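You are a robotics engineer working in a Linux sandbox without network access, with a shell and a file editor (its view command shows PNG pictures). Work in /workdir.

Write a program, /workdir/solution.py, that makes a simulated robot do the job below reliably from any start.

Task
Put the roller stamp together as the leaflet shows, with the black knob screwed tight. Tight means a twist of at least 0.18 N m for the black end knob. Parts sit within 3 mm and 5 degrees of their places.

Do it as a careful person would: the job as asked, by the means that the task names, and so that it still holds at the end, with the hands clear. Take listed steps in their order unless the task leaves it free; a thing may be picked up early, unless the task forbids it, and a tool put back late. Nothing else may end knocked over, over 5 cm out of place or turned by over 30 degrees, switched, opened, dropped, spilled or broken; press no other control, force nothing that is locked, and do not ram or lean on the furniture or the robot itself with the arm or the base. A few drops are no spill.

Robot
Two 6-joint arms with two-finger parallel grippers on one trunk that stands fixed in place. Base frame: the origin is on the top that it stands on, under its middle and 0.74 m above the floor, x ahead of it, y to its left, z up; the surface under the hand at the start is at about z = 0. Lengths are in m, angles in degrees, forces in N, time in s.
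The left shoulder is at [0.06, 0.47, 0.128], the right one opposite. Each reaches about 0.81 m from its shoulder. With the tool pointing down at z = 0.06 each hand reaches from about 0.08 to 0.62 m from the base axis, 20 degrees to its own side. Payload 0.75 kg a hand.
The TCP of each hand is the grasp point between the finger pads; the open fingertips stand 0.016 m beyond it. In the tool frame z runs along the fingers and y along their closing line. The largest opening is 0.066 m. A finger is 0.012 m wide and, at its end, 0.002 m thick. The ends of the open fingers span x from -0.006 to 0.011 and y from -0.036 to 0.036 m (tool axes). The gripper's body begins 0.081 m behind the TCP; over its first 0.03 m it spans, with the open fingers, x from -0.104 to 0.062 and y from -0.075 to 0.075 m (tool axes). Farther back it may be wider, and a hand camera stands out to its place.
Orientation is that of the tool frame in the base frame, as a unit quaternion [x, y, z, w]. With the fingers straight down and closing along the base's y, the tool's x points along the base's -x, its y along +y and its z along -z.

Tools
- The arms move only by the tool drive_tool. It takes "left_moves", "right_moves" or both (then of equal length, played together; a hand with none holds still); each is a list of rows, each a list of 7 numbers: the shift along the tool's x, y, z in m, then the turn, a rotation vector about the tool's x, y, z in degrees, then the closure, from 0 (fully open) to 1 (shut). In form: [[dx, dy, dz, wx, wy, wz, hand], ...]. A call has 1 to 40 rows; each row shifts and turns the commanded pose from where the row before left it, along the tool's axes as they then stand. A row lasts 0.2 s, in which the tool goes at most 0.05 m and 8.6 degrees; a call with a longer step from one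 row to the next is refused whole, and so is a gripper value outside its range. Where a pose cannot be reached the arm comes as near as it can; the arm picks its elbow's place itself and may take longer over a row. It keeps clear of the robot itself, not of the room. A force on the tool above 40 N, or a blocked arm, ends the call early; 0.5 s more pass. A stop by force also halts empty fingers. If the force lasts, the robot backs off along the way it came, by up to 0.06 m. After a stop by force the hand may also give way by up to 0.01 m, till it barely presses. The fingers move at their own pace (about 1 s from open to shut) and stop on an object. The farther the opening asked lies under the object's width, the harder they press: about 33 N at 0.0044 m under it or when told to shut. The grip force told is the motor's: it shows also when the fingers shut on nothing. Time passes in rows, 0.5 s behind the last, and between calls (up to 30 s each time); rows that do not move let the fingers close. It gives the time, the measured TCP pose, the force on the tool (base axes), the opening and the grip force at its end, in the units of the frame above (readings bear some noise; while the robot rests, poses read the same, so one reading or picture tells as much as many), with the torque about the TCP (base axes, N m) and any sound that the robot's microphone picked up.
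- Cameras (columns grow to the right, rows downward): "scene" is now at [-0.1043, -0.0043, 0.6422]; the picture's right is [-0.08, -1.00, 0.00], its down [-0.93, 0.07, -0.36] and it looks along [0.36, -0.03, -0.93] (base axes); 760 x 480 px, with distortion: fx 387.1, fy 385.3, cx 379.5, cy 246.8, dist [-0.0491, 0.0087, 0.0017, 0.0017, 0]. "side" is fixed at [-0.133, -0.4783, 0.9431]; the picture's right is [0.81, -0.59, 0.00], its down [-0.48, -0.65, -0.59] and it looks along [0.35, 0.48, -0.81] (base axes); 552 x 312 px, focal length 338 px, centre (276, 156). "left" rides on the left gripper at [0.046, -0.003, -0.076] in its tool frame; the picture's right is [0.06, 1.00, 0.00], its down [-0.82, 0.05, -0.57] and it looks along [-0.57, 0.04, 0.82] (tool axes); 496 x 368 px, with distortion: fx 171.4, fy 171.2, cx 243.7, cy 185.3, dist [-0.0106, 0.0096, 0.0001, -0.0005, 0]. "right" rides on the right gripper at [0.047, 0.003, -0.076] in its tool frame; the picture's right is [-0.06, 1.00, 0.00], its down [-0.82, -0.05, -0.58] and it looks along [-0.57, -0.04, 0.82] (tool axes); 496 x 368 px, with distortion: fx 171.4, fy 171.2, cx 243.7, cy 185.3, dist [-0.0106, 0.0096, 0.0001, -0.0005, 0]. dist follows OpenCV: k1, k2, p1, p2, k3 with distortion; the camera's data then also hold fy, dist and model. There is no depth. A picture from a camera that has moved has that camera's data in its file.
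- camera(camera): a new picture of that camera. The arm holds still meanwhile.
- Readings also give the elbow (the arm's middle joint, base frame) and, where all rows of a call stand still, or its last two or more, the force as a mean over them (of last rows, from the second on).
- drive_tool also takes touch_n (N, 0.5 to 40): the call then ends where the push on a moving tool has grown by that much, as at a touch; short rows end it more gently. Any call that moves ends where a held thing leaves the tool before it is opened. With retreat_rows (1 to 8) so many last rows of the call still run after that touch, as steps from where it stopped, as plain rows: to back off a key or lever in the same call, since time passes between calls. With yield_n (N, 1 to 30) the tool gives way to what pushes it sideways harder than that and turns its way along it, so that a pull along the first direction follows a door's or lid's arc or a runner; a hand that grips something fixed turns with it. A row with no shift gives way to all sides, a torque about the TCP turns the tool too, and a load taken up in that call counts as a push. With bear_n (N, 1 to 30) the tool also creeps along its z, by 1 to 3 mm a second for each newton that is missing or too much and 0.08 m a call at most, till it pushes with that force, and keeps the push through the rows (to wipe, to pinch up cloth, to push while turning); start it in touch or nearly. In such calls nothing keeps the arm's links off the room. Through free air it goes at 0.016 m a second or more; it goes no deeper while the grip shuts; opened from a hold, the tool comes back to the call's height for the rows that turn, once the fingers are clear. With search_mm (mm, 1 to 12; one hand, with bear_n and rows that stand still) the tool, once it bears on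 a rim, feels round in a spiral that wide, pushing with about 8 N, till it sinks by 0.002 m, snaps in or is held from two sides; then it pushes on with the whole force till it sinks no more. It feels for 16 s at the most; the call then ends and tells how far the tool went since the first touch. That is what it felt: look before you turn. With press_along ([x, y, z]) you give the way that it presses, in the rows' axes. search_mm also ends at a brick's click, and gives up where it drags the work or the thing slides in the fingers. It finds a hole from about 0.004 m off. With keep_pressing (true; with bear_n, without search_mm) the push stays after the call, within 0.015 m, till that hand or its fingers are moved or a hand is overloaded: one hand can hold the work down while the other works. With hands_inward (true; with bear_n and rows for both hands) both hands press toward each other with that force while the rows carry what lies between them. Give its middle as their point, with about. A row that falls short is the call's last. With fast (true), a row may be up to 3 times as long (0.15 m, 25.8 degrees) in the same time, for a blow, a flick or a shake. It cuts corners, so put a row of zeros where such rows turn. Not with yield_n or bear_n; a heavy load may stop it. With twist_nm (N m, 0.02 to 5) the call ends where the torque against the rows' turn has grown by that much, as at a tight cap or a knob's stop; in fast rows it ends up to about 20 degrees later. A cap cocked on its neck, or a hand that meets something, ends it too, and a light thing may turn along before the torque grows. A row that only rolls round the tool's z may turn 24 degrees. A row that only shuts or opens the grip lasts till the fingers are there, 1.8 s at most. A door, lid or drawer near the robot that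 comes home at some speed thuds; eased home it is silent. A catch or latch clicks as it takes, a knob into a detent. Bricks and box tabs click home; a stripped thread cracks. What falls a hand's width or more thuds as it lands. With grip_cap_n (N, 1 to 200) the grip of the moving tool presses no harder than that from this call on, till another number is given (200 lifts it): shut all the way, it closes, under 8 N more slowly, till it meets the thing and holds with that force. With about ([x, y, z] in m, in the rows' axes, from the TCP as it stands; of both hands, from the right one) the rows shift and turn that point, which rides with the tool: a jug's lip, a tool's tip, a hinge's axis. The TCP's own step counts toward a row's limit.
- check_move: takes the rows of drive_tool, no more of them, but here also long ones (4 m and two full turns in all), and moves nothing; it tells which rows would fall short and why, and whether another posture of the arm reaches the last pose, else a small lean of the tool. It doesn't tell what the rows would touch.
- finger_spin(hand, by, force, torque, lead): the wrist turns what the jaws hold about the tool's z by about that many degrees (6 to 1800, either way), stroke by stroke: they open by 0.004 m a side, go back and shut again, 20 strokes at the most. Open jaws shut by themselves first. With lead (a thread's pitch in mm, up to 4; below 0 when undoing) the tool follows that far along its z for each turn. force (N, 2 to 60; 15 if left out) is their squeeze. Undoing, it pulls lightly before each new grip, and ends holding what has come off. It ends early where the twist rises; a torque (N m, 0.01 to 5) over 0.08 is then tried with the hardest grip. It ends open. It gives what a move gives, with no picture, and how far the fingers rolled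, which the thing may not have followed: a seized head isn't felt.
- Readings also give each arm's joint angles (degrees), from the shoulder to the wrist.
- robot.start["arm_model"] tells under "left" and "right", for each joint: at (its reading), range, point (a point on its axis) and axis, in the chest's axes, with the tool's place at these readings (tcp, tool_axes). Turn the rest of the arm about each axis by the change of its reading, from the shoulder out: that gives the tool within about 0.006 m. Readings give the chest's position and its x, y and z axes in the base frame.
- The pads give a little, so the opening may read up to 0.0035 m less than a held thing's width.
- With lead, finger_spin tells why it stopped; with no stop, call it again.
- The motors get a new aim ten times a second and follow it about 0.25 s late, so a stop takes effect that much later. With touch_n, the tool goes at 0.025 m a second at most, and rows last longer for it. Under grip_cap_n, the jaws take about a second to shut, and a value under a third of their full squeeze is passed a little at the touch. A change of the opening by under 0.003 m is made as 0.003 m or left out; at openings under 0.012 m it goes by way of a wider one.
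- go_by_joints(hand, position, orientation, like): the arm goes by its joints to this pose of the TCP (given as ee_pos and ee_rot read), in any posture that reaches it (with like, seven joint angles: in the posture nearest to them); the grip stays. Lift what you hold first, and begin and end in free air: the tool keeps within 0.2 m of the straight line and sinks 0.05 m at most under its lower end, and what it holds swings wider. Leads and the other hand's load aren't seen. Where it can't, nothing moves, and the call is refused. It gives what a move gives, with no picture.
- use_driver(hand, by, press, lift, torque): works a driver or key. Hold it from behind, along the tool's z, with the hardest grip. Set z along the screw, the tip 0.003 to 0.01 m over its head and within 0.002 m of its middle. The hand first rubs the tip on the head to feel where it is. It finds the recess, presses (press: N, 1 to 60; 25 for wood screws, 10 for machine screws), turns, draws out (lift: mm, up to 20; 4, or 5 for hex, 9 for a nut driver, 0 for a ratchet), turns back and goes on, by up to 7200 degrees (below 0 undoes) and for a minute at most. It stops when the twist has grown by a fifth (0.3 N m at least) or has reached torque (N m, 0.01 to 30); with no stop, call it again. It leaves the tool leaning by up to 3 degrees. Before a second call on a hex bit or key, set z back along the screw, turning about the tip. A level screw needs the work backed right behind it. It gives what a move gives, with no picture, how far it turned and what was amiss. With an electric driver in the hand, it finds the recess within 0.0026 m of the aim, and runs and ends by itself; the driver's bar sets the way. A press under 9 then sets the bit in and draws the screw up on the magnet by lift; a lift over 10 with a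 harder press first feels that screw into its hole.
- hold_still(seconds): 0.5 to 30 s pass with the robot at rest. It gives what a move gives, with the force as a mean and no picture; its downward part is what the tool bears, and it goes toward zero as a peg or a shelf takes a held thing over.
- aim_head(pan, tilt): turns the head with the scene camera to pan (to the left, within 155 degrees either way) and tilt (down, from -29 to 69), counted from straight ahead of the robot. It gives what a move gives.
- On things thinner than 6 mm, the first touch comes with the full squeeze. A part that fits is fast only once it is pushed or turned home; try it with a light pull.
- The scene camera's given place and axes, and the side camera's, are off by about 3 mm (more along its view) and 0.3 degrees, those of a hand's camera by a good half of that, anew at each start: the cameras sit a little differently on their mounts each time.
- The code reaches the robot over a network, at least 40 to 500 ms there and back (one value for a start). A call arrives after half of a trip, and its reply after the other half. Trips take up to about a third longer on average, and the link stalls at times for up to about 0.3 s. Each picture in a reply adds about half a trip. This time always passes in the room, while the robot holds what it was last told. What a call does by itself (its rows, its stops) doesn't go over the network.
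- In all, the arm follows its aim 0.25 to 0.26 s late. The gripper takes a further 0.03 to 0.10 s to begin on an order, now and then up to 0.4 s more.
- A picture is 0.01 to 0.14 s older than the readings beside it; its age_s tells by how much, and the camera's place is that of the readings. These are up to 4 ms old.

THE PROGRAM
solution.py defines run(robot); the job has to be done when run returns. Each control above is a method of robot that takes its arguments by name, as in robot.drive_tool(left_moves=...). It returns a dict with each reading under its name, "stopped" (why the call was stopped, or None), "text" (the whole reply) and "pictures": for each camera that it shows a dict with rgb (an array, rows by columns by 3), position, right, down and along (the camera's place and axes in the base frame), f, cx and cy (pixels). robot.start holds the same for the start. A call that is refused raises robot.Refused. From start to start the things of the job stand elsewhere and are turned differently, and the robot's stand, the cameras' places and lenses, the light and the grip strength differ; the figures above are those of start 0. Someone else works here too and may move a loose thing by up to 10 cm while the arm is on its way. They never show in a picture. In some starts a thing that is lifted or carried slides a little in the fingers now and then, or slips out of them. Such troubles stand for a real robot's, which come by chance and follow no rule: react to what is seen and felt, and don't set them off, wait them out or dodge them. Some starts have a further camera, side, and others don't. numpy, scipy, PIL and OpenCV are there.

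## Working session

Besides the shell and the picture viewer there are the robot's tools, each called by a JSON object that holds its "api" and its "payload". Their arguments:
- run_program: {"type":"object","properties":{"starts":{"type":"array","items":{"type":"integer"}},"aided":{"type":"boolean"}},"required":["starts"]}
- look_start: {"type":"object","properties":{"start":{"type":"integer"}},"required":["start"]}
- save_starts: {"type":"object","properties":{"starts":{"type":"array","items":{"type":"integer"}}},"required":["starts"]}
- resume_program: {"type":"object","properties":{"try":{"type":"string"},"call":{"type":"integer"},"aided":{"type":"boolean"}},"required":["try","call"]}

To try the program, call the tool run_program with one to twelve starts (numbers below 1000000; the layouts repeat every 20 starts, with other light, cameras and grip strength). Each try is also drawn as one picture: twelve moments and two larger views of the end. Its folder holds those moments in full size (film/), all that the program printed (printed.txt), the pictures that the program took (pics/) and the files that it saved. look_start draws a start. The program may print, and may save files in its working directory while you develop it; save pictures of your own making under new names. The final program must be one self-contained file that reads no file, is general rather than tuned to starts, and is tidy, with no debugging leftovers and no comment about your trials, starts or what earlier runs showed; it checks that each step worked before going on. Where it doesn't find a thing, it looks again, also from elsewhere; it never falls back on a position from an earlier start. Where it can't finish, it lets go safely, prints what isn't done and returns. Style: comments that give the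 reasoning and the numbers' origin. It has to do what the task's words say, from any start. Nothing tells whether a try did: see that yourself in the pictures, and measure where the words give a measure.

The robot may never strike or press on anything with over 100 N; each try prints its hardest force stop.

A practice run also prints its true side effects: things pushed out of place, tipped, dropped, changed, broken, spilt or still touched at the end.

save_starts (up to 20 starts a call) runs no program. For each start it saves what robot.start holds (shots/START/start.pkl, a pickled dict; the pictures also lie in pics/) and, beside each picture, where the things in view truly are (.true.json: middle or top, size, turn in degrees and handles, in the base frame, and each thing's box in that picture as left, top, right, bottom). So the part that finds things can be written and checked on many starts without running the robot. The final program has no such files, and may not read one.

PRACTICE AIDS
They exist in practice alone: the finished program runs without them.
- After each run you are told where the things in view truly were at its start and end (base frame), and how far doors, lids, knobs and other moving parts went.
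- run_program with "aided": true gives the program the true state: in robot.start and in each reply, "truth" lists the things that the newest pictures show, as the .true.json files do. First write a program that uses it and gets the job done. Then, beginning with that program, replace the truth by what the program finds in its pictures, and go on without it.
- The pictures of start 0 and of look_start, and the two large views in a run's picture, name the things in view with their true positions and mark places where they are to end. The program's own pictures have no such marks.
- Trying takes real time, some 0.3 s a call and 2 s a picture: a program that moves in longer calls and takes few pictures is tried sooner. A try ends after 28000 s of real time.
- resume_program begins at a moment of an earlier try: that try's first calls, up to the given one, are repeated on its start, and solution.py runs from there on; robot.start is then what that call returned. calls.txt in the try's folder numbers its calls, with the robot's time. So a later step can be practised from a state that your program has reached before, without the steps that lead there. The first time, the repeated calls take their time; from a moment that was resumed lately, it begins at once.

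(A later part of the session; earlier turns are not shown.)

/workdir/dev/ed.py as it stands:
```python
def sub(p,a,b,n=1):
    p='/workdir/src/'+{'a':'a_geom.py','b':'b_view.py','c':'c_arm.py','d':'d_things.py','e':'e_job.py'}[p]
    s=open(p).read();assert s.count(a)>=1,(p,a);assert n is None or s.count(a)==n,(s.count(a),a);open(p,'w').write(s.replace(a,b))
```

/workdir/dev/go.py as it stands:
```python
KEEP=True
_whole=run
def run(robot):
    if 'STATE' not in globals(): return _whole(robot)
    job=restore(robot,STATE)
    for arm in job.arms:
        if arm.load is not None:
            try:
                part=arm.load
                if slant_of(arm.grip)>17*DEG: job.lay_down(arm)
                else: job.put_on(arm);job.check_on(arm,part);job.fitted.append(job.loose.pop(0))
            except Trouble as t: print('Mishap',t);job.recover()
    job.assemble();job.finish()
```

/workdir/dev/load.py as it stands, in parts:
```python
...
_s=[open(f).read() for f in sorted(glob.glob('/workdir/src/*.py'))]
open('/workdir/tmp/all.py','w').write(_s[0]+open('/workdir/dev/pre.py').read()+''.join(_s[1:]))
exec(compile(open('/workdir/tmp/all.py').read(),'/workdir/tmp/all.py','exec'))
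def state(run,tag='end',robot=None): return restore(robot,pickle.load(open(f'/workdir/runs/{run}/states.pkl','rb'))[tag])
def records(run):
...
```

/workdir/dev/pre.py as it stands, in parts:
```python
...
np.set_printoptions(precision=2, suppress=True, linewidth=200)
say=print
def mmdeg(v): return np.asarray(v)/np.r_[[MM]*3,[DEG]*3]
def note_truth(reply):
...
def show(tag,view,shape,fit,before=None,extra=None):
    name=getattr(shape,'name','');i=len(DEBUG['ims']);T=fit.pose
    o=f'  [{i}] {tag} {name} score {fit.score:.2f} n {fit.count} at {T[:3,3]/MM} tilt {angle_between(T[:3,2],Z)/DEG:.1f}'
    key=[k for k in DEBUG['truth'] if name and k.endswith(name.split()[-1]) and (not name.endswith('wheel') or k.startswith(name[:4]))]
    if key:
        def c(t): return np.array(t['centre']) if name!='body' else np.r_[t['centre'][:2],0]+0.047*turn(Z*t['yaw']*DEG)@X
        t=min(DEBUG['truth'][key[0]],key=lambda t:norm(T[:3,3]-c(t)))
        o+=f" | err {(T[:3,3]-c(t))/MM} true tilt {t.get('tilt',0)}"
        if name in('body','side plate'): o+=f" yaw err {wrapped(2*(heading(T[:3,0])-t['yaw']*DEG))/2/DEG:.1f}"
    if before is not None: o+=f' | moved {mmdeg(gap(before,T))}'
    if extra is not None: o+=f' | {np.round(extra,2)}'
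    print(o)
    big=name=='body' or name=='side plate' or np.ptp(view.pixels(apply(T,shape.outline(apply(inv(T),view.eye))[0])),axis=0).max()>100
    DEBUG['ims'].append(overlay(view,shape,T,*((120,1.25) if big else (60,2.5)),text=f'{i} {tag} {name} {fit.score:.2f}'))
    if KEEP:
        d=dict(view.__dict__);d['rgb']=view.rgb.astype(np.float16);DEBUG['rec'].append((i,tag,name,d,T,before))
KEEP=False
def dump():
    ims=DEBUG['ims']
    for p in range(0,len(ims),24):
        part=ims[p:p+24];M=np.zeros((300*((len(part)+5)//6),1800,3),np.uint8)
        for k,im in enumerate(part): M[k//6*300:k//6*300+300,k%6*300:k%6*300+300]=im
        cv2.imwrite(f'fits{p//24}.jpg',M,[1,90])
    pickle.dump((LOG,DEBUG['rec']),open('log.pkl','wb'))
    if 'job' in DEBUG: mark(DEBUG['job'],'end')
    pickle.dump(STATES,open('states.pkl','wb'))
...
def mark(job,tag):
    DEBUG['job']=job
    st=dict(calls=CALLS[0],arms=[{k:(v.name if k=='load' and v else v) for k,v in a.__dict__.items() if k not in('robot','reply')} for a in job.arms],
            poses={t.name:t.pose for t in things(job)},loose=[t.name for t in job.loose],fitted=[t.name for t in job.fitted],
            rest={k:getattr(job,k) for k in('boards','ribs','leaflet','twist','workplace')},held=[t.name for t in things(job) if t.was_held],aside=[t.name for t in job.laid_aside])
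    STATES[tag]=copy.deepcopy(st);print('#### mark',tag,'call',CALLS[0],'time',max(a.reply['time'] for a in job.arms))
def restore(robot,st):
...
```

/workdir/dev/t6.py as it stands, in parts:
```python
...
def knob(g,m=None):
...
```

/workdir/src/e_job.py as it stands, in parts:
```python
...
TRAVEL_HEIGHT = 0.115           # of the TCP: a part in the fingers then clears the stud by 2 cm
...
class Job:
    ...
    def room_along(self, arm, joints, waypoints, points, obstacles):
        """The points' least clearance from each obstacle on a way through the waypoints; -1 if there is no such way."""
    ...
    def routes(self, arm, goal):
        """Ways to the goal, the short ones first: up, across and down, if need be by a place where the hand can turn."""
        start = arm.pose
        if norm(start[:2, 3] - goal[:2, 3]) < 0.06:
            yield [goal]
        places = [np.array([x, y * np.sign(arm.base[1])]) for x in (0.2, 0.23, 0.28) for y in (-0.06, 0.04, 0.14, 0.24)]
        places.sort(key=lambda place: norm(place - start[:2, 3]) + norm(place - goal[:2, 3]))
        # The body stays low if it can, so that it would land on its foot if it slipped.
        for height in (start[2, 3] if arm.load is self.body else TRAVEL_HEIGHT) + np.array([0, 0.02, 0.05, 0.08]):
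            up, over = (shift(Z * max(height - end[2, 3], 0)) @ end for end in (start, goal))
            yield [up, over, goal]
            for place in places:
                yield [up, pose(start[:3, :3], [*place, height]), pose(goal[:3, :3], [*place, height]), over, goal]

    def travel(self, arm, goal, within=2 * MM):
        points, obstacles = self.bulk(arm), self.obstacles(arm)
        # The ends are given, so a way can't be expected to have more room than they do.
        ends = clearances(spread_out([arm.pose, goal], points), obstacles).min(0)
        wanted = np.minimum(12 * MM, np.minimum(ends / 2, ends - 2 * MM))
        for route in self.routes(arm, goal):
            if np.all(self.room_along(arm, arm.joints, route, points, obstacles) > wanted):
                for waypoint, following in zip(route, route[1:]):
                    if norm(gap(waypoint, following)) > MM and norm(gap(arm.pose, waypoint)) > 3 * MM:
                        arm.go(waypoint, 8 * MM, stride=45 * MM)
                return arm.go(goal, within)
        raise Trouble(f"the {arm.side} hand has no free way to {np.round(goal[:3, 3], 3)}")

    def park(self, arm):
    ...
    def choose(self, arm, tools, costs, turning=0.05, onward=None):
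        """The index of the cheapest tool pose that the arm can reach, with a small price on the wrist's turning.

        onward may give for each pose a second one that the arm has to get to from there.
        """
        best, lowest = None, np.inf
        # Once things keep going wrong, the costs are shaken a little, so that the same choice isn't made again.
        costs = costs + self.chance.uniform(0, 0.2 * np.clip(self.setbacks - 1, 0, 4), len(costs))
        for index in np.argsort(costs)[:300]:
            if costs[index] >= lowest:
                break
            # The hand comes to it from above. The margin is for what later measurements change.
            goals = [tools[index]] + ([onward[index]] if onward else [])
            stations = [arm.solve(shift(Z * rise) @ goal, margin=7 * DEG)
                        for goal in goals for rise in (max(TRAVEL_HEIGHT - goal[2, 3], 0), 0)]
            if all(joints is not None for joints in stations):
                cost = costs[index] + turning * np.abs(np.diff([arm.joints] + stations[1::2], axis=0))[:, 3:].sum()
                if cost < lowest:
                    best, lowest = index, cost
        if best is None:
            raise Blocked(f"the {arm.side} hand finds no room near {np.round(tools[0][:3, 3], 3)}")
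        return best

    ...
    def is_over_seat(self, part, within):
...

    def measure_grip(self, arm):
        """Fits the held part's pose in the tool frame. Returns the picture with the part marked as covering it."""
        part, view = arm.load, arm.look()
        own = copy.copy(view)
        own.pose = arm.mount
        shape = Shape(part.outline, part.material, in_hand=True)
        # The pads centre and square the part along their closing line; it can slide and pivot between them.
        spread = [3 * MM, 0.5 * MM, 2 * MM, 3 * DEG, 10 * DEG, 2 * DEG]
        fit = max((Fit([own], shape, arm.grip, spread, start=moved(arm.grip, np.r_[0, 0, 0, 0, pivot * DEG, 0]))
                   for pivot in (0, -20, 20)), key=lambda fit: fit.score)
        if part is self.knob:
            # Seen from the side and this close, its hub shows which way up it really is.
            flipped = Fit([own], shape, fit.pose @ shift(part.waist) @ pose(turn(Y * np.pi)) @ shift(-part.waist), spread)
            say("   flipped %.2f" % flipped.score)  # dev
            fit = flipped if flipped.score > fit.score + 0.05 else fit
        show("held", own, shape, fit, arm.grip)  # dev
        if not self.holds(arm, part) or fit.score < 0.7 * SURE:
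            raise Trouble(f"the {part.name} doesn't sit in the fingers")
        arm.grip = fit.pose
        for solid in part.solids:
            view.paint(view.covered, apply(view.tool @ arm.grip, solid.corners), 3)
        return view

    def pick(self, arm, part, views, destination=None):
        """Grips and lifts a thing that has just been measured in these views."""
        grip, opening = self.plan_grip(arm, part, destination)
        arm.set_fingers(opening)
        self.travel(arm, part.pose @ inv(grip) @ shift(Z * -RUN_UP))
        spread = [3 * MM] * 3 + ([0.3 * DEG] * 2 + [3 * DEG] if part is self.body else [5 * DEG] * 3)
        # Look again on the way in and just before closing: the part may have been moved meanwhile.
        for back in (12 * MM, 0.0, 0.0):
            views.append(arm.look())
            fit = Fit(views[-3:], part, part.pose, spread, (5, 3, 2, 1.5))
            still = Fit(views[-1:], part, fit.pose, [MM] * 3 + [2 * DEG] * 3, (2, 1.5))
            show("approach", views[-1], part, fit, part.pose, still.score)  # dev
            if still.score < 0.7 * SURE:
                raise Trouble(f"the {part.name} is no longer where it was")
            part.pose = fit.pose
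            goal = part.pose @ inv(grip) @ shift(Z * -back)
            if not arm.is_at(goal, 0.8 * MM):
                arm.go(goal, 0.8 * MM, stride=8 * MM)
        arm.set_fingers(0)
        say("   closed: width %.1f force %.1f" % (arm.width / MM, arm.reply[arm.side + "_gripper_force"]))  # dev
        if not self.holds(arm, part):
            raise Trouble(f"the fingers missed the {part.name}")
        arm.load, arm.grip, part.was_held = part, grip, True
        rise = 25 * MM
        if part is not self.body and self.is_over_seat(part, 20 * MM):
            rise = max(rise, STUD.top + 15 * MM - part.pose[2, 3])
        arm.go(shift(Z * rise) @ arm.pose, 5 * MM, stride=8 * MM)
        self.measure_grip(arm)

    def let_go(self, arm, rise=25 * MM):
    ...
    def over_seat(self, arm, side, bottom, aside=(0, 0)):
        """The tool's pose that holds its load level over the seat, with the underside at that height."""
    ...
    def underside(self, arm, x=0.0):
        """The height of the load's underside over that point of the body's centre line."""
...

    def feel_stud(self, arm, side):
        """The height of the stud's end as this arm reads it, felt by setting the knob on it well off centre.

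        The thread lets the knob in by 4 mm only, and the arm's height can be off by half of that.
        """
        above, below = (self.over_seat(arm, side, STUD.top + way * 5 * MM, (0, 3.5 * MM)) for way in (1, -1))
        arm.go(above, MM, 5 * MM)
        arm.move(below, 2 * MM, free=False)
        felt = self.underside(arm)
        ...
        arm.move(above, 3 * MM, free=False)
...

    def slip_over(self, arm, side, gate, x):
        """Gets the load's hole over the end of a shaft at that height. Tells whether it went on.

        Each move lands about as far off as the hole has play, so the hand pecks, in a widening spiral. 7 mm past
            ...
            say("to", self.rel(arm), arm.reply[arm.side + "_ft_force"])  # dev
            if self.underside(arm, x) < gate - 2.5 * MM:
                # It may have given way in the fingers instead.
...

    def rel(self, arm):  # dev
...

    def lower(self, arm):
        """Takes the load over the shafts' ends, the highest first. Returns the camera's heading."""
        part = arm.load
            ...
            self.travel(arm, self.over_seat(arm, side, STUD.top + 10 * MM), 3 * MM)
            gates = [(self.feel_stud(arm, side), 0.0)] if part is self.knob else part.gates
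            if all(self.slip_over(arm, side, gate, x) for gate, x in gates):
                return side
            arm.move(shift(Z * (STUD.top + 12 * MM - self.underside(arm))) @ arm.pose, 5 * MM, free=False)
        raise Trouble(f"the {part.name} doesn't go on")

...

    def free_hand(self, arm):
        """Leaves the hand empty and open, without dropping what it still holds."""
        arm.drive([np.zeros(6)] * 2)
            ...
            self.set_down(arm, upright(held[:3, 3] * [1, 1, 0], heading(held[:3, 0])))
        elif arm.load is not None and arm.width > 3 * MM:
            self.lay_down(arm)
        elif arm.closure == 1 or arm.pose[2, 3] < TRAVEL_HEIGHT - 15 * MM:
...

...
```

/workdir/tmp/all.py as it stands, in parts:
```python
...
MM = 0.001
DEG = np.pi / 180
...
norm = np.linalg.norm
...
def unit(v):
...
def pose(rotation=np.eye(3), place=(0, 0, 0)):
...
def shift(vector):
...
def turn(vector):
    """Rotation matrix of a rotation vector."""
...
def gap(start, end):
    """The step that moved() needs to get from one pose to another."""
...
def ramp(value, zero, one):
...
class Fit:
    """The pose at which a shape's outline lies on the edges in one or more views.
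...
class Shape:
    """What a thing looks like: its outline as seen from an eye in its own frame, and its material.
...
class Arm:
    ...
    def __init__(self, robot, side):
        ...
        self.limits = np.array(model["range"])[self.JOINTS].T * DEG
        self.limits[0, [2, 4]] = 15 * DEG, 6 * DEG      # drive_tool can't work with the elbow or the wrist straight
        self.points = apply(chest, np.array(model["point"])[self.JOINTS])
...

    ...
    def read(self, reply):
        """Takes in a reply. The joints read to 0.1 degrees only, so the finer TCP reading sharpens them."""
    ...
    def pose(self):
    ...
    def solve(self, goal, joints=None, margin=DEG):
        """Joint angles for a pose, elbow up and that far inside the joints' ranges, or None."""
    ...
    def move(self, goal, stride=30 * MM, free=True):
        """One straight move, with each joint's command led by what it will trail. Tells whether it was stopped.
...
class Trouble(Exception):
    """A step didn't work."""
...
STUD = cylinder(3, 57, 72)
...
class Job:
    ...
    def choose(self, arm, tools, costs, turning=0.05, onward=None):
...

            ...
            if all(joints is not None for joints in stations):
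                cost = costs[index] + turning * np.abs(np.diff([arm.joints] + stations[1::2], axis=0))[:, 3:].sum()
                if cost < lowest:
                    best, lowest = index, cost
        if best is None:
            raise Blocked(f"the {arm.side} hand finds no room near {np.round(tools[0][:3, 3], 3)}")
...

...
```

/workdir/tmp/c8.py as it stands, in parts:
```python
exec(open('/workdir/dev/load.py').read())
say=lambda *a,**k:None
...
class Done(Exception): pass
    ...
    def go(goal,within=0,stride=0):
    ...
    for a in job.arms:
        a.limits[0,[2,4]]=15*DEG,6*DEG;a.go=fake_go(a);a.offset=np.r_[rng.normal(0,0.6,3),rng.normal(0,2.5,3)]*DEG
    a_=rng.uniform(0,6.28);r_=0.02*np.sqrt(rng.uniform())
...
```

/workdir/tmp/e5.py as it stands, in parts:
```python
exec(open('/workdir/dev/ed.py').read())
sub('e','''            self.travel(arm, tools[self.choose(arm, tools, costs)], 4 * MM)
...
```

```bash
cd /workdir && cat > tmp/e33.py <<'EOF'
exec(open('/workdir/dev/ed.py').read())
# 3. elbow
sub('c','self.limits[0, [2, 4]] = 15 * DEG, 6 * DEG ','self.limits[0, [2, 4]] = 18 * DEG, 6 * DEG ')
sub('e','''            # The hand comes to it from above. The margin is for what later measurements change.
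            goals = [tools[index]] + ([onward[index]] if onward else [])
            stations = [arm.solve(shift(Z * rise) @ goal, margin=7 * DEG)
''','''            # The hand comes to it from above. The margin is for what later measurements change; a stretched elbow changes most.
            goals = [tools[index]] + ([onward[index]] if onward else [])
            stations = [arm.solve(shift(Z * rise) @ goal, margin=np.array([7, 7, 14, 7, 7, 7]) * DEG)
''')
# 4. routes
sub('e','''        for height in (start[2, 3] if arm.load is self.body else TRAVEL_HEIGHT) + np.array([0, 0.02, 0.05, 0.08]):
            up, over = (shift(Z * max(height - end[2, 3], 0)) @ end for end in (start, goal))
            yield [up, over, goal]
            for place in places:
                yield [up, pose(start[:3, :3], [*place, height]), pose(goal[:3, :3], [*place, height]), over, goal]
''','''        for height in (start[2, 3] if arm.load is self.body else TRAVEL_HEIGHT) + np.array([0, 0.02, 0.05, 0.08]):
            up, over = (shift(Z * max(height - end[2, 3], 0)) @ end for end in (start, goal))
            # A stretched arm can't rise straight up.
            drawn_in = shift(unit((arm.base - start[:3, 3]) * [1, 1, 0]) * 0.03) @ up
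            for first in (up, drawn_in):
                yield [first, over, goal]
                for place in places:
                    yield [first, pose(start[:3, :3], [*place, height]), pose(goal[:3, :3], [*place, height]), over, goal]
''')
sub('e','''        wanted = np.minimum(12 * MM, np.minimum(ends / 2, ends - 2 * MM))
        for route in self.routes(arm, goal):
            if np.all(self.room_along(arm, arm.joints, route, points, obstacles) > wanted):
                for waypoint, following in zip(route, route[1:]):
                    if norm(gap(waypoint, following)) > MM and norm(gap(arm.pose, waypoint)) > 3 * MM:
                        arm.go(waypoint, 8 * MM, stride=45 * MM)
                return arm.go(goal, within)
        raise Trouble(f"the {arm.side} hand has no free way to {np.round(goal[:3, 3], 3)}")
''','''        ways = ((route, share) for share in (0.5, 0.15) for route in self.routes(arm, goal))
        for route, share in ways:
            wanted = np.minimum(share * np.minimum(ends, 24 * MM), ends - 2 * MM)
            if np.all(self.room_along(arm, arm.joints, route, points, obstacles) > wanted):
                for waypoint, following in zip(route, route[1:]):
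                    if norm(gap(waypoint, following)) > MM and norm(gap(arm.pose, waypoint)) > 3 * MM:
                        arm.go(waypoint, 8 * MM, stride=45 * MM)
                return arm.go(goal, within)
        raise Trouble(f"the {arm.side} hand has no free way to {np.round(goal[:3, 3], 3)}")
''')
# 2. flip test
sub('e','''    def measure_grip(self, arm):
''','''    def measure_grip(self, arm, fresh=False):
''')
sub('e','''        shape = Shape(part.outline, part.material, in_hand=True)
''','''        shape = Shape(part.outline, part.material, in_hand=True)
        if fresh and part is self.knob:
            # Seen from the side and this close, its hub shows which way up it really is.
            flipped = arm.grip @ shift(part.waist) @ pose(turn(Y * np.pi)) @ shift(-part.waist)
            scores = [Fit([own], shape, grip, [1.5 * MM, 0.5 * MM, 1.5 * MM] + [2 * DEG] * 3).score for grip in (arm.grip, flipped)]
            say("   way up", np.round(scores, 2))  # dev
            arm.grip = flipped if scores[1] > scores[0] + 0.05 else arm.grip
''')
sub('e','''        if part is self.knob:
            # Seen from the side and this close, its hub shows which way up it really is.
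            flipped = Fit([own], shape, fit.pose @ shift(part.waist) @ pose(turn(Y * np.pi)) @ shift(-part.waist), spread)
            say("   flipped %.2f" % flipped.score)  # dev
            fit = flipped if flipped.score > fit.score + 0.05 else fit
''','')
sub('e','''        arm.go(shift(Z * rise) @ arm.pose, 5 * MM, stride=8 * MM)
        self.measure_grip(arm)
''','''        arm.go(shift(Z * rise) @ arm.pose, 5 * MM, stride=8 * MM)
        self.measure_grip(arm, fresh=True)
''')
# 1. feel the plate
s=open('/workdir/src/e_job.py').read()
a=s.index('    def feel_stud');b=s.index('    def slip_over')
s=s[:a]+s[b:]
open('/workdir/src/e_job.py','w').write(s)
sub('e','''    def slip_over(self, arm, side, gate, x):
        """Gets the load's hole over the end of a shaft at that height. Tells whether it went on.
''','''    def slip_over(self, arm, side, gate, x=0.0, depth=2.5 * MM):
        """Gets the load's hole over the end of a shaft at that height. Tells whether it went on by that depth.
''')
sub('e','< gate - 2.5 * MM:','< gate - depth:',2)
sub('e','''    def lower(self, arm):
''','''    def lift_clear(self, arm):
        arm.move(shift(Z * (STUD.top + 12 * MM - self.underside(arm))) @ arm.pose, 5 * MM, free=False)

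    def feel_plate(self, arm, side):
        """Sets the knob on the side plate, beside the stud. Returns how much too high the arm reads it there."""
        face, x = self.knob.seat[2, 3] - self.knob.half_height, -25 * MM
        for height in (STUD.top + 6 * MM, face + 7 * MM):
            arm.go(self.over_seat(arm, side, height, (x, 0)), 1.5 * MM, 8 * MM)
        arm.move(self.over_seat(arm, side, face - 6 * MM, (x, 0)), 2 * MM, free=False)
        say("   felt", self.rel(arm), arm.reply[arm.side + "_ft_force"])  # dev
        return self.underside(arm, x) - face

    def start_knob(self, arm, side):
        """Gets the knob onto the stud. Tells whether it went on.

        The thread lets it in by 4 mm only, and the arm's height can be off by half of that, so it's felt first.
        """
        error = np.clip(self.feel_plate(arm, side), -3 * MM, 3 * MM)
        self.lift_clear(arm)
        if self.slip_over(arm, side, STUD.top + error, depth=2 * MM):
            return True
        # The thread holds on to a knob that has gone in unnoticed: the stamp then hangs from it, and lands 6 mm sooner.
        return self.feel_plate(arm, side) > error + 4 * MM

    def lower(self, arm):
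''')
sub('e','''            gates = [(self.feel_stud(arm, side), 0.0)] if part is self.knob else part.gates
            if all(self.slip_over(arm, side, gate, x) for gate, x in gates):
                return side
            arm.move(shift(Z * (STUD.top + 12 * MM - self.underside(arm))) @ arm.pose, 5 * MM, free=False)
''','''            if self.start_knob(arm, side) if part is self.knob else all(self.slip_over(arm, side, *gate) for gate in part.gates):
                return side
            self.lift_clear(arm)
''')
sub('e','''    def free_hand(self, arm):
''','''    def is_threaded(self, arm):
        """Whether the load is on the stud or the axle already, so that it can't be carried off sideways."""
        arm.load.pose = arm.pose @ arm.grip
        return self.is_over_seat(arm.load, 4 * MM) and self.underside(arm) < STUD.top - 2 * MM

    def free_hand(self, arm):
''')
sub('e','''        elif arm.load is not None and arm.width > 3 * MM:
''','''        elif arm.load is not None and arm.width > 3 * MM and not self.is_threaded(arm):
''')
s=open('/workdir/dev/pre.py').read()
s=s.replace("say=print\n","""import builtins,io
_SAY=io.StringIO()
def say(*a,**k): builtins.print(*a,file=_SAY,**k)
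def print(*a,**k):
    say(*a,**k);builtins.print(*a,**k)
""").replace("    print(o)\n","    say(o)\n").replace("print('#### mark'","say('#### mark'").replace("def dump():\n","def dump():\n    open('say.txt','w').write(_SAY.getvalue())\n")
open('/workdir/dev/pre.py','w').write(s)
s=open('/workdir/dev/load.py').read()
s=s.replace("def state(","say=print=builtins.print\ndef state(")
open('/workdir/dev/load.py','w').write(s)
EOF
python tmp/e33.py && sed -i 's/=15\*DEG,6\*DEG/=18*DEG,6*DEG/' tmp/c8.py && cat dev/lg.py && (time python tmp/c8.py 1 60 > tmp/o1.txt 2>&1 &  time python tmp/c8.py 2 60 > tmp/o2.txt 2>&1; wait); cat tmp/o1.txt tmp/o2.txt
```

```text
exec(open('/workdir/dev/load.py').read())
run,t0,t1=sys.argv[1],float(sys.argv[2]),float(sys.argv[3])
L,_=pickle.load(open(f'/workdir/runs/{run}/log.pkl','rb'))
job=state(run,'end')
np.set_printoptions(precision=1)
for l in L:
    if t0<l['t']<t1:
        arm=getattr(job,l['side'])
        print(round(l['t']),l['side'][0],int(l['free']),'n',l['n'],(arm.true_pose(l['q'])[0][:3,3]/MM).round(0),'err',mmdeg(l['err']).round(1),'F',l['F'],'q',(l['q']/DEG).round(0),'dq',((l['q']-l['last'])/DEG).round(1),'bias',(l['centre']/DEG).round(1))
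029_start19 body [193.  23.] -103 right side plate slant 7 side None the right hand finds no room near [0.2  0.06 0.07]
031_start2 body [203.  22.] -98 right side plate slant 7 side None the right hand finds no room near [0.21 0.06 0.07]
real	1m20.800s
user	1m20.052s
sys	0m0.096s

real	1m32.738s
user	1m32.012s
sys	0m0.096s
```

```bash
cd /workdir && cat > tmp/e34.py <<'EOF'
exec(open('/workdir/dev/ed.py').read())
sub('e','''            # The hand comes to it from above. The margin is for what later measurements change; a stretched elbow changes most.
            goals = [tools[index]] + ([onward[index]] if onward else [])
            stations = [arm.solve(shift(Z * rise) @ goal, margin=np.array([7, 7, 14, 7, 7, 7]) * DEG)
''','''            # The hand comes to it from above. The margin is for what later measurements change.
            goals = [tools[index]] + ([onward[index]] if onward else [])
            stations = [arm.solve(shift(Z * rise) @ goal, margin=7 * DEG)
''')
sub('e','''                cost = costs[index] + turning * np.abs(np.diff([arm.joints] + stations[1::2], axis=0))[:, 3:].sum()
''','''                cost = costs[index] + turning * np.abs(np.diff([arm.joints] + stations[1::2], axis=0))[:, 3:].sum()
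                # Near the end of the reach, a millimetre costs the elbow a degree.
                cost += 4 * ramp(min(joints[2] for joints in stations), 35 * DEG, 25 * DEG)
''')
EOF
python tmp/e34.py; (python tmp/c8.py 1 60 > tmp/o1.txt 2>&1 &  python tmp/c8.py 2 60 > tmp/o2.txt 2>&1; wait); cat tmp/o1.txt tmp/o2.txt; python dev/build.py dev dev/go.py; cp -r src tmp/src_033
```

```text
(no output)
```

{"api": "run_program", "payload": {"starts": [27,21,38,29,20,24,25,26,31,34,37,39], "aided": true}}

```text
start 27: the program did not end by itself; ended at 868 s after 635 calls; force stops 0; side effects: none; picture: runs/033_start27/film.png
truly, at the start (base frame, m): roller stamp body middle [0.215, 0.048, 0.036], turned -26.0 degrees; teal dot wheel middle [0.335, 0.2, 0.015], turned -87.0 degrees; white spacer middle [0.219, -0.334, 0.013], turned 38.0 degrees; yellow star wheel middle [0.189, 0.164, 0.015], turned 87.0 degrees; white spacer middle [0.281, -0.194, 0.013], turned 136.0 degrees; pink heart wheel middle [0.167, 0.316, 0.015], turned -176.0 degrees; side plate middle [0.341, -0.246, 0.019], turned -92.0 degrees; black end knob middle [0.269, -0.29, 0.017], turned 158.0 degrees; wheel board middle [0.257, 0.256, 0.005], turned -82.0 degrees; spacer board middle [0.274, -0.262, 0.009], turned -98.0 degrees
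truly, at the end (base frame, m): roller stamp body middle [0.223, 0.022, 0.036], turned -100.0 degrees; teal dot wheel middle [0.215, -0.026, 0.01], turned 78.0 degrees; white spacer middle [0.215, -0.026, 0.04], turned 126.0 degrees; yellow star wheel middle [0.215, -0.026, 0.03], turned -60.0 degrees; white spacer middle [0.215, -0.026, 0.02], turned 161.0 degrees; pink heart wheel middle [0.215, -0.026, 0.05], turned 116.0 degrees; side plate middle [0.22, 0.003, 0.059], turned 80.0 degrees; black end knob middle [0.272, -0.265, 0.017], turned -151.0 degrees; spacer board middle [0.275, -0.262, 0.009], turned -98.0 degrees; wheel board middle [0.257, 0.256, 0.005], turned -82.0 degrees
Mishap: the knob doesn't go on.

start 21: the program ran to its end; ended at 847 s after 618 calls; force stops 0; side effects: none; picture: runs/033_start21/film.png
truly, at the start (base frame, m): roller stamp body middle [0.187, 0.054, 0.036], turned -142.0 degrees; teal dot wheel middle [0.203, 0.326, 0.014], turned -66.0 degrees; white spacer middle [0.274, -0.16, 0.01], turned 66.0 degrees; yellow star wheel middle [0.337, 0.296, 0.015], turned 105.0 degrees; white spacer middle [0.297, -0.254, 0.013], turned -113.0 degrees; pink heart wheel middle [0.217, 0.189, 0.015], turned -140.0 degrees; side plate middle [0.201, -0.217, 0.012], turned 59.0 degrees; black end knob middle [0.181, -0.332, 0.017], turned -66.0 degrees; roller stamp leaflet middle [0.519, -0.103, 0.133], turned -90.0 degrees; wheel board middle [0.262, 0.225, 0.005], turned -95.0 degrees; spacer board middle [0.254, -0.256, 0.009], turned -94.0 degrees
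truly, at the end (base frame, m): roller stamp body middle [0.218, 0.018, 0.036], turned -97.0 degrees; teal dot wheel middle [0.212, -0.03, 0.01], turned -98.0 degrees; white spacer middle [0.212, -0.029, 0.04], turned -114.0 degrees; yellow star wheel middle [0.212, -0.029, 0.03], turned -155.0 degrees; white spacer middle [0.212, -0.03, 0.02], turned 89.0 degrees; pink heart wheel middle [0.212, -0.03, 0.05], turned -22.0 degrees; side plate middle [0.216, -0.001, 0.059], turned -97.0 degrees; black end knob middle [0.212, -0.03, 0.07], turned 140.0 degrees; spacer board middle [0.254, -0.256, 0.009], turned -94.0 degrees; wheel board middle [0.262, 0.224, 0.005], turned -95.0 degrees; roller stamp leaflet middle [0.519, -0.103, 0.133], turned -90.0 degrees
Done: the stamp is together, and the knob took 0.29 N m.

start 38: the program ran to its end; ended at 1145 s after 652 calls; force stops 0; side effects: none; picture: runs/033_start38/film.png
truly, at the start (base frame, m): roller stamp body middle [0.246, -0.038, 0.036], turned -99.0 degrees; teal dot wheel middle [0.239, 0.334, 0.015], turned 41.0 degrees; white spacer middle [0.212, -0.248, 0.013], turned -176.0 degrees; yellow star wheel middle [0.372, 0.317, 0.012], turned 45.0 degrees; white spacer middle [0.364, -0.326, 0.004], turned 7.0 degrees; pink heart wheel middle [0.33, 0.213, 0.015], turned -130.0 degrees; side plate middle [0.284, -0.194, 0.01], turned 49.0 degrees; black end knob middle [0.201, -0.299, 0.017], turned -102.0 degrees; spacer board middle [0.237, -0.286, 0.009], turned -100.0 degrees; wheel board middle [0.261, 0.261, 0.005], turned -99.0 degrees
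truly, at the end (base frame, m): roller stamp body middle [0.219, 0.019, 0.036], turned -101.0 degrees; teal dot wheel middle [0.209, -0.029, 0.01], turned 104.0 degrees; white spacer middle [0.21, -0.029, 0.02], turned -158.0 degrees; yellow star wheel middle [0.21, -0.029, 0.03], turned 117.0 degrees; white spacer middle [0.21, -0.028, 0.04], turned 63.0 degrees; pink heart wheel middle [0.21, -0.028, 0.05], turned -26.0 degrees; side plate middle [0.215, 0.0, 0.059], turned 79.0 degrees; black end knob middle [0.21, -0.029, 0.07], turned 121.0 degrees; spacer board middle [0.239, -0.286, 0.009], turned -100.0 degrees; wheel board middle [0.261, 0.261, 0.005], turned -99.0 degrees
Done: the stamp is together, and the knob took 0.26 N m.

start 29: the program ran to its end; ended at 861 s after 600 calls; force stops 0; side effects: none; picture: runs/033_start29/film.png
truly, at the start (base frame, m): roller stamp body middle [0.211, -0.006, 0.036], turned 4.0 degrees; teal dot wheel middle [0.2, 0.205, 0.015], turned -15.0 degrees; white spacer middle [0.306, -0.282, 0.013], turned -45.0 degrees; yellow star wheel middle [0.152, 0.315, 0.015], turned 168.0 degrees; white spacer middle [0.304, -0.123, 0.013], turned -138.0 degrees; pink heart wheel middle [0.127, 0.213, 0.015], turned -170.0 degrees; side plate middle [0.237, -0.106, 0.01], turned -89.0 degrees; black end knob middle [0.211, -0.222, 0.017], turned -117.0 degrees; spacer board middle [0.241, -0.206, 0.009], turned -88.0 degrees; wheel board middle [0.207, 0.262, 0.005], turned -87.0 degrees; roller stamp leaflet middle [0.467, 0.125, 0.133], turned -92.0 degrees
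truly, at the end (base frame, m): roller stamp body middle [0.21, 0.039, 0.036], turned -99.0 degrees; teal dot wheel middle [0.203, -0.009, 0.01], turned 152.0 degrees; white spacer middle [0.203, -0.009, 0.04], turned 8.0 degrees; yellow star wheel middle [0.203, -0.009, 0.03], turned 173.0 degrees; white spacer middle [0.203, -0.009, 0.02], turned -118.0 degrees; pink heart wheel middle [0.203, -0.008, 0.05], turned 3.0 degrees; side plate middle [0.207, 0.02, 0.059], turned 81.0 degrees; black end knob middle [0.203, -0.008, 0.07], turned -107.0 degrees; wheel board middle [0.207, 0.262, 0.005], turned -87.0 degrees; spacer board middle [0.24, -0.206, 0.009], turned -87.0 degrees; roller stamp leaflet middle [0.467, 0.125, 0.133], turned -92.0 degrees
Done: the stamp is together, and the knob took 0.28 N m.

start 20: the program ran to its end; ended at 818 s after 598 calls; force stops 0; side effects: none; picture: runs/033_start20/film.png
truly, at the start (base frame, m): roller stamp body middle [0.267, 0.052, 0.036], turned -32.0 degrees; teal dot wheel middle [0.351, 0.267, 0.015], turned -30.0 degrees; white spacer middle [0.171, -0.209, 0.013], turned -77.0 degrees; yellow star wheel middle [0.267, 0.265, 0.015], turned 95.0 degrees; white spacer middle [0.185, -0.273, 0.013], turned -63.0 degrees; pink heart wheel middle [0.177, 0.303, 0.014], turned -147.0 degrees; side plate middle [0.297, -0.158, 0.019], turned 108.0 degrees; black end knob middle [0.294, -0.268, 0.017], turned -13.0 degrees; wheel board middle [0.268, 0.234, 0.005], turned -94.0 degrees; spacer board middle [0.242, -0.193, 0.009], turned -82.0 degrees
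truly, at the end (base frame, m): roller stamp body middle [0.219, 0.024, 0.036], turned -98.0 degrees; teal dot wheel middle [0.213, -0.024, 0.01], turned -25.0 degrees; white spacer middle [0.212, -0.024, 0.02], turned -90.0 degrees; yellow star wheel middle [0.213, -0.024, 0.03], turned -170.0 degrees; white spacer middle [0.213, -0.024, 0.04], turned 10.0 degrees; pink heart wheel middle [0.213, -0.024, 0.05], turned 149.0 degrees; side plate middle [0.217, 0.005, 0.059], turned 82.0 degrees; black end knob middle [0.213, -0.024, 0.07], turned 178.0 degrees; wheel board middle [0.268, 0.234, 0.005], turned -94.0 degrees; spacer board middle [0.242, -0.193, 0.009], turned -82.0 degrees
Done: the stamp is together, and the knob took 0.30 N m.

start 24: the program ran to its end; ended at 1244 s after 706 calls; force stops 0; side effects: none; picture: runs/033_start24/film.png
truly, at the start (base frame, m): roller stamp body middle [0.246, -0.053, 0.036], turned -19.0 degrees; teal dot wheel middle [0.208, 0.317, 0.015], turned 73.0 degrees; white spacer middle [0.34, -0.178, 0.013], turned 150.0 degrees; yellow star wheel middle [0.362, 0.213, 0.012], turned 166.0 degrees; white spacer middle [0.343, -0.23, 0.013], turned -175.0 degrees; pink heart wheel middle [0.209, 0.135, 0.012], turned 27.0 degrees; side plate middle [0.199, -0.191, 0.012], turned 108.0 degrees; black end knob middle [0.355, -0.302, 0.012], turned 71.0 degrees; spacer board middle [0.268, -0.22, 0.009], turned -107.0 degrees; wheel board middle [0.263, 0.231, 0.005], turned -95.0 degrees; roller stamp leaflet middle [0.498, -0.044, 0.133], turned -90.0 degrees
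truly, at the end (base frame, m): roller stamp body middle [0.217, 0.016, 0.036], turned -98.0 degrees; teal dot wheel middle [0.21, -0.032, 0.01], turned 148.0 degrees; white spacer middle [0.21, -0.032, 0.02], turned 164.0 degrees; yellow star wheel middle [0.211, -0.031, 0.03], turned -122.0 degrees; white spacer middle [0.211, -0.031, 0.04], turned -145.0 degrees; pink heart wheel middle [0.211, -0.031, 0.05], turned -157.0 degrees; side plate middle [0.215, -0.003, 0.059], turned -98.0 degrees; black end knob middle [0.21, -0.031, 0.07], turned 72.0 degrees; wheel board middle [0.263, 0.231, 0.005], turned -95.0 degrees; spacer board middle [0.27, -0.22, 0.009], turned -107.0 degrees
Done: the stamp is together, and the knob took 0.28 N m.

start 25: the program ran to its end; ended at 907 s after 641 calls; force stops 0; side effects: none; picture: runs/033_start25/film.png
truly, at the start (base frame, m): roller stamp body middle [0.163, 0.023, 0.036], turned 28.0 degrees; teal dot wheel middle [0.253, 0.254, 0.013], turned 26.0 degrees; white spacer middle [0.168, -0.327, 0.013], turned 85.0 degrees; yellow star wheel middle [0.181, 0.174, 0.013], turned -174.0 degrees; white spacer middle [0.08, -0.299, 0.011], turned -168.0 degrees; pink heart wheel middle [0.228, 0.32, 0.015], turned 170.0 degrees; side plate middle [0.164, -0.152, 0.012], turned 94.0 degrees; black end knob middle [0.248, -0.169, 0.012], turned -71.0 degrees; wheel board middle [0.154, 0.266, 0.005], turned -82.0 degrees; spacer board middle [0.16, -0.241, 0.009], turned -71.0 degrees; roller stamp leaflet middle [0.41, -0.072, 0.133], turned -88.0 degrees
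truly, at the end (base frame, m): roller stamp body middle [0.211, 0.023, 0.036], turned -99.0 degrees; teal dot wheel middle [0.204, -0.025, 0.01], turned 114.0 degrees; white spacer middle [0.204, -0.024, 0.02], turned -83.0 degrees; yellow star wheel middle [0.203, -0.024, 0.03], turned -41.0 degrees; white spacer middle [0.204, -0.025, 0.04], turned -176.0 degrees; pink heart wheel middle [0.203, -0.024, 0.05], turned 128.0 degrees; side plate middle [0.208, 0.004, 0.059], turned 81.0 degrees; black end knob middle [0.204, -0.025, 0.07], turned -97.0 degrees; wheel board middle [0.154, 0.267, 0.005], turned -82.0 degrees; spacer board middle [0.16, -0.242, 0.009], turned -71.0 degrees; roller stamp leaflet middle [0.41, -0.072, 0.133], turned -88.0 degrees
Done: the stamp is together, and the knob took 0.28 N m.

start 26: the program ran to its end; ended at 1013 s after 686 calls; force stops 0; side effects: none; picture: runs/033_start26/film.png
truly, at the start (base frame, m): roller stamp body middle [0.281, -0.018, 0.036], turned -40.0 degrees; teal dot wheel middle [0.184, 0.145, 0.014], turned -7.0 degrees; white spacer middle [0.324, -0.322, 0.009], turned -117.0 degrees; yellow star wheel middle [0.193, 0.305, 0.015], turned 109.0 degrees; white spacer middle [0.26, -0.264, 0.013], turned 85.0 degrees; pink heart wheel middle [0.323, 0.246, 0.015], turned -10.0 degrees; side plate middle [0.338, -0.171, 0.008], turned -83.0 degrees; black end knob middle [0.196, -0.363, 0.008], turned -140.0 degrees; spacer board middle [0.243, -0.231, 0.009], turned -83.0 degrees; wheel board middle [0.241, 0.234, 0.005], turned -96.0 degrees
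truly, at the end (base frame, m): roller stamp body middle [0.223, 0.015, 0.036], turned -97.0 degrees; teal dot wheel middle [0.217, -0.033, 0.01], turned 105.0 degrees; white spacer middle [0.218, -0.032, 0.04], turned -134.0 degrees; yellow star wheel middle [0.218, -0.032, 0.03], turned -171.0 degrees; white spacer middle [0.217, -0.033, 0.02], turned 162.0 degrees; pink heart wheel middle [0.217, -0.033, 0.05], turned 26.0 degrees; side plate middle [0.221, -0.004, 0.059], turned 83.0 degrees; black end knob middle [0.217, -0.032, 0.07], turned -28.0 degrees; wheel board middle [0.241, 0.234, 0.005], turned -96.0 degrees; spacer board middle [0.241, -0.226, 0.009], turned -83.0 degrees
Done: the stamp is together, and the knob took 0.28 N m.

start 31: the program ran to its end; ended at 1092 s after 708 calls; force stops 0; side effects: none; picture: runs/033_start31/film.png
truly, at the start (base frame, m): roller stamp body middle [0.262, 0.017, 0.036], turned -8.0 degrees; teal dot wheel middle [0.357, 0.204, 0.012], turned 170.0 degrees; white spacer middle [0.35, -0.217, 0.011], turned 44.0 degrees; yellow star wheel middle [0.307, 0.306, 0.015], turned 160.0 degrees; white spacer middle [0.209, -0.269, 0.013], turned -79.0 degrees; pink heart wheel middle [0.253, 0.221, 0.015], turned 97.0 degrees; side plate middle [0.281, -0.203, 0.017], turned 79.0 degrees; black end knob middle [0.284, -0.333, 0.017], turned 148.0 degrees; wheel board middle [0.247, 0.283, 0.005], turned -77.0 degrees; spacer board middle [0.262, -0.254, 0.009], turned -79.0 degrees; roller stamp leaflet middle [0.507, -0.041, 0.133], turned -91.0 degrees
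truly, at the end (base frame, m): roller stamp body middle [0.214, 0.015, 0.036], turned -100.0 degrees; teal dot wheel middle [0.205, -0.032, 0.01], turned -48.0 degrees; white spacer middle [0.205, -0.032, 0.04], turned 28.0 degrees; yellow star wheel middle [0.205, -0.033, 0.03], turned -100.0 degrees; white spacer middle [0.206, -0.032, 0.02], turned -28.0 degrees; pink heart wheel middle [0.205, -0.032, 0.05], turned -159.0 degrees; side plate middle [0.211, -0.005, 0.059], turned -100.0 degrees; black end knob middle [0.205, -0.033, 0.07], turned 14.0 degrees; wheel board middle [0.246, 0.282, 0.005], turned -77.0 degrees; spacer board middle [0.263, -0.248, 0.009], turned -79.0 degrees
Mishap: the fingers missed the knob.
Done: the stamp is together, and the knob took 0.35 N m.

start 34: the program ran to its end; ended at 1012 s after 652 calls; force stops 0; side effects: none; picture: runs/033_start34/film.png
truly, at the start (base frame, m): roller stamp body middle [0.173, 0.008, 0.036], turned -71.0 degrees; teal dot wheel middle [0.168, 0.155, 0.015], turned 126.0 degrees; white spacer middle [0.097, -0.306, 0.013], turned 97.0 degrees; yellow star wheel middle [0.112, 0.268, 0.015], turned 64.0 degrees; white spacer middle [0.178, -0.152, 0.011], turned -141.0 degrees; pink heart wheel middle [0.07, 0.188, 0.015], turned -3.0 degrees; side plate middle [0.268, -0.261, 0.01], turned 170.0 degrees; black end knob middle [0.18, -0.254, 0.017], turned -177.0 degrees; spacer board middle [0.169, -0.246, 0.009], turned -92.0 degrees; roller stamp leaflet middle [0.391, 0.0, 0.133], turned -88.0 degrees
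truly, at the end (base frame, m): roller stamp body middle [0.21, 0.017, 0.036], turned -100.0 degrees; teal dot wheel middle [0.202, -0.031, 0.01], turned 42.0 degrees; white spacer middle [0.202, -0.031, 0.02], turned -105.0 degrees; yellow star wheel middle [0.202, -0.03, 0.03], turned 152.0 degrees; white spacer middle [0.202, -0.031, 0.04], turned -145.0 degrees; pink heart wheel middle [0.202, -0.03, 0.05], turned 132.0 degrees; side plate middle [0.207, -0.002, 0.059], turned 80.0 degrees; black end knob middle [0.202, -0.03, 0.07], turned 167.0 degrees; spacer board middle [0.168, -0.246, 0.009], turned -92.0 degrees; wheel board middle [0.153, 0.199, 0.005], turned -80.0 degrees
Done: the stamp is together, and the knob took 0.33 N m.

start 37: the program ran to its end; ended at 1076 s after 672 calls; force stops 0; side effects: none; picture: runs/033_start37/film.png
truly, at the start (base frame, m): roller stamp body middle [0.177, -0.089, 0.036], turned -141.0 degrees; teal dot wheel middle [0.235, 0.106, 0.015], turned -105.0 degrees; white spacer middle [0.212, -0.235, 0.013], turned -91.0 degrees; yellow star wheel middle [0.129, 0.089, 0.012], turned -101.0 degrees; white spacer middle [0.222, -0.296, 0.013], turned -12.0 degrees; pink heart wheel middle [0.13, 0.203, 0.015], turned -141.0 degrees; side plate middle [0.22, -0.224, 0.02], turned -68.0 degrees; black end knob middle [0.285, -0.346, 0.017], turned -111.0 degrees; spacer board middle [0.223, -0.285, 0.009], turned -91.0 degrees; wheel board middle [0.205, 0.19, 0.005], turned -90.0 degrees
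truly, at the end (base frame, m): roller stamp body middle [0.216, 0.003, 0.036], turned -98.0 degrees; teal dot wheel middle [0.209, -0.045, 0.01], turned 62.0 degrees; white spacer middle [0.209, -0.045, 0.04], turned -73.0 degrees; yellow star wheel middle [0.209, -0.045, 0.03], turned 88.0 degrees; white spacer middle [0.209, -0.045, 0.02], turned 144.0 degrees; pink heart wheel middle [0.209, -0.044, 0.05], turned 46.0 degrees; side plate middle [0.213, -0.016, 0.059], turned -99.0 degrees; black end knob middle [0.209, -0.045, 0.07], turned -146.0 degrees; spacer board middle [0.223, -0.285, 0.009], turned -91.0 degrees; wheel board middle [0.205, 0.19, 0.005], turned -90.0 degrees; roller stamp leaflet middle [0.459, -0.049, 0.133], turned -90.0 degrees
Looking for something in the way: the second spacer isn't to be found.
Done: the stamp is together, and the knob took 0.28 N m.

start 39: the program ran to its end; ended at 1057 s after 681 calls; force stops 0; side effects: none; picture: runs/033_start39/film.png
truly, at the start (base frame, m): roller stamp body middle [0.17, 0.05, 0.036], turned 167.0 degrees; teal dot wheel middle [0.243, 0.225, 0.015], turned 85.0 degrees; white spacer middle [0.314, -0.258, 0.01], turned 168.0 degrees; yellow star wheel middle [0.232, 0.333, 0.015], turned 43.0 degrees; white spacer middle [0.135, -0.192, 0.013], turned -60.0 degrees; pink heart wheel middle [0.147, 0.299, 0.015], turned 121.0 degrees; side plate middle [0.257, -0.106, 0.015], turned -63.0 degrees; black end knob middle [0.121, -0.283, 0.011], turned -149.0 degrees; roller stamp leaflet middle [0.467, 0.038, 0.133], turned -87.0 degrees; spacer board middle [0.204, -0.183, 0.009], turned -79.0 degrees; wheel board middle [0.205, 0.248, 0.005], turned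 -87.0 degrees
truly, at the end (base frame, m): roller stamp body middle [0.217, 0.028, 0.036], turned -100.0 degrees; teal dot wheel middle [0.208, -0.02, 0.01], turned 130.0 degrees; white spacer middle [0.208, -0.019, 0.04], turned 111.0 degrees; yellow star wheel middle [0.208, -0.02, 0.03], turned -1.0 degrees; white spacer middle [0.208, -0.019, 0.02], turned -53.0 degrees; pink heart wheel middle [0.208, -0.019, 0.05], turned 86.0 degrees; side plate middle [0.214, 0.009, 0.059], turned 80.0 degrees; black end knob middle [0.208, -0.02, 0.07], turned 32.0 degrees; wheel board middle [0.205, 0.248, 0.005], turned -87.0 degrees; spacer board middle [0.204, -0.183, 0.009], turned -79.0 degrees
Done: the stamp is together, and the knob took 0.32 N m.
```

```bash
cd /workdir && ls runs/033_start27 && cat runs/033_start27/printed.txt | tail -30; tail -5 runs/033_start27/calls.txt | cut -c1-300; grep -n "put knob" runs/033_start27/say.txt
```

```text
calls.txt
film
film.png
pics
printed.txt
solution.py
Mishap: the knob doesn't go on.
631 858.9 s drive_tool
632 860.3 s drive_tool
633 866.8 s drive_tool
634 868.0 s aim_head
635 868.3 s cameragrep: runs/033_start27/say.txt: No such file or directory
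```

```bash
cd /workdir && free -m; nproc; cat /sys/fs/cgroup/memory.max /sys/fs/cgroup/memory.peak /sys/fs/cgroup/memory.events 2>/dev/null; df -h /workdir | tail -1; ls -la --time-style=full-iso runs/033_start27/ runs/033_start27/pics | tail -12; ls -la --time-style=full-iso runs/033_start21 runs/033_start24; dmesg 2>/dev/null | tail -5
```

```text
               total        used        free      shared  buff/cache   available
Mem:            3984         292        3774          13          82        3691
Swap:              0           0           0
2
/dev/vda        252G   13G   69G  16% /
-rw-r--r-- 1 agent agent    280 1970-01-01 00:00:00.000000000 +0000 640_right.json
-rw-r--r-- 1 agent agent 248946 1970-01-01 00:00:00.000000000 +0000 640_right.png
-rw-r--r-- 1 agent agent    281 1970-01-01 00:00:00.000000000 +0000 649_right.json
-rw-r--r-- 1 agent agent 248718 1970-01-01 00:00:00.000000000 +0000 649_right.png
-rw-r--r-- 1 agent agent    280 1970-01-01 00:00:00.000000000 +0000 656_right.json
-rw-r--r-- 1 agent agent 247738 1970-01-01 00:00:00.000000000 +0000 656_right.png
-rw-r--r-- 1 agent agent    279 1970-01-01 00:00:00.000000000 +0000 661_right.json
-rw-r--r-- 1 agent agent 248251 1970-01-01 00:00:00.000000000 +0000 661_right.png
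-rw-r--r-- 1 agent agent    276 1970-01-01 00:00:00.000000000 +0000 676_right.json
-rw-r--r-- 1 agent agent 246925 1970-01-01 00:00:00.000000000 +0000 676_right.png
-rw-r--r-- 1 agent agent    269 1970-01-01 00:00:00.000000000 +0000 684_scene.json
-rw-r--r-- 1 agent agent 479011 1970-01-01 00:00:00.000000000 +0000 684_scene.png
runs/033_start21:
total 199436
drwxr-xr-x  4 agent agent      4096 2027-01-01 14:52:36.851707338 +0000 .
drwxr-xr-x 69 agent agent      4096 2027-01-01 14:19:57.179624682 +0000 ..
-rw-r--r--  1 agent agent     13513 1970-01-01 00:00:00.000000000 +0000 calls.txt
drwxr-xr-x  2 agent agent      4096 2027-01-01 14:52:36.687707331 +0000 film
-rw-r--r--  1 agent agent   1232356 1970-01-01 00:00:00.000000000 +0000 film.png
-rw-r--r--  1 agent agent    298305 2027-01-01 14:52:21.679706698 +0000 fits0.jpg
-rw-r--r--  1 agent agent    288091 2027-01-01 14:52:21.691706698 +0000 fits1.jpg
-rw-r--r--  1 agent agent    317789 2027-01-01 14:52:21.699706698 +0000 fits2.jpg
-rw-r--r--  1 agent agent    301973 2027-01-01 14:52:21.711706699 +0000 fits3.jpg
-rw-r--r--  1 agent agent    338924 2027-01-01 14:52:21.719706699 +0000 fits4.jpg
-rw-r--r--  1 agent agent    323496 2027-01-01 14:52:21.727706700 +0000 fits5.jpg
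-rw-r--r--  1 agent agent    191609 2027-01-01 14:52:21.731706700 +0000 fits6.jpg
-rw-r--r--  1 agent agent 200609485 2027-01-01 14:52:21.895706707 +0000 log.pkl
drwxr-xr-x  2 agent agent     12288 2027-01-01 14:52:16.831706493 +0000 pics
-rw-r--r--  1 agent agent        57 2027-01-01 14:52:21.663706697 +0000 printed.txt
-rw-r--r--  1 agent agent     33703 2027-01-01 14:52:21.667183254 +0000 say.txt
-rw-r--r--  1 agent agent     99820 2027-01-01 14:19:45.161308723 +0000 solution.py
-rw-r--r--  1 agent agent    119242 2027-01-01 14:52:21.898545880 +0000 states.pkl

runs/033_start24:
total 226164
drwxr-xr-x  4 agent agent      4096 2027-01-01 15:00:56.527728413 +0000 .
drwxr-xr-x 69 agent agent      4096 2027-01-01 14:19:57.179624682 +0000 ..
-rw-r--r--  1 agent agent     15593 1970-01-01 00:00:00.000000000 +0000 calls.txt
drwxr-xr-x  2 agent agent      4096 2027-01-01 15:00:56.419728409 +0000 film
-rw-r--r--  1 agent agent   1283872 1970-01-01 00:00:00.000000000 +0000 film.png
-rw-r--r--  1 agent agent    384479 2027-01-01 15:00:34.567727487 +0000 fits0.jpg
-rw-r--r--  1 agent agent    329369 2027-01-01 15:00:34.579727487 +0000 fits1.jpg
-rw-r--r--  1 agent agent    352735 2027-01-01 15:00:34.587727488 +0000 fits2.jpg
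-rw-r--r--  1 agent agent    328833 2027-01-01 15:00:34.595727488 +0000 fits3.jpg
-rw-r--r--  1 agent agent    368970 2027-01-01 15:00:34.603727488 +0000 fits4.jpg
-rw-r--r--  1 agent agent    347651 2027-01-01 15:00:34.611727489 +0000 fits5.jpg
-rw-r--r--  1 agent agent    367475 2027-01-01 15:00:34.619727489 +0000 fits6.jpg
-rw-r--r--  1 agent agent    159265 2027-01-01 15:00:34.623727489 +0000 fits7.jpg
-rw-r--r--  1 agent agent 227322099 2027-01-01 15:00:34.843727498 +0000 log.pkl
drwxr-xr-x  2 agent agent     12288 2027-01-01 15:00:29.039727254 +0000 pics
-rw-r--r--  1 agent agent        57 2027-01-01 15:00:34.543727486 +0000 printed.txt
-rw-r--r--  1 agent agent     38031 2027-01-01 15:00:34.547817790 +0000 say.txt
-rw-r--r--  1 agent agent     99820 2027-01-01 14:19:32.714110060 +0000 solution.py
-rw-r--r--  1 agent agent    133694 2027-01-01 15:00:34.847727499 +0000 states.pkl
```

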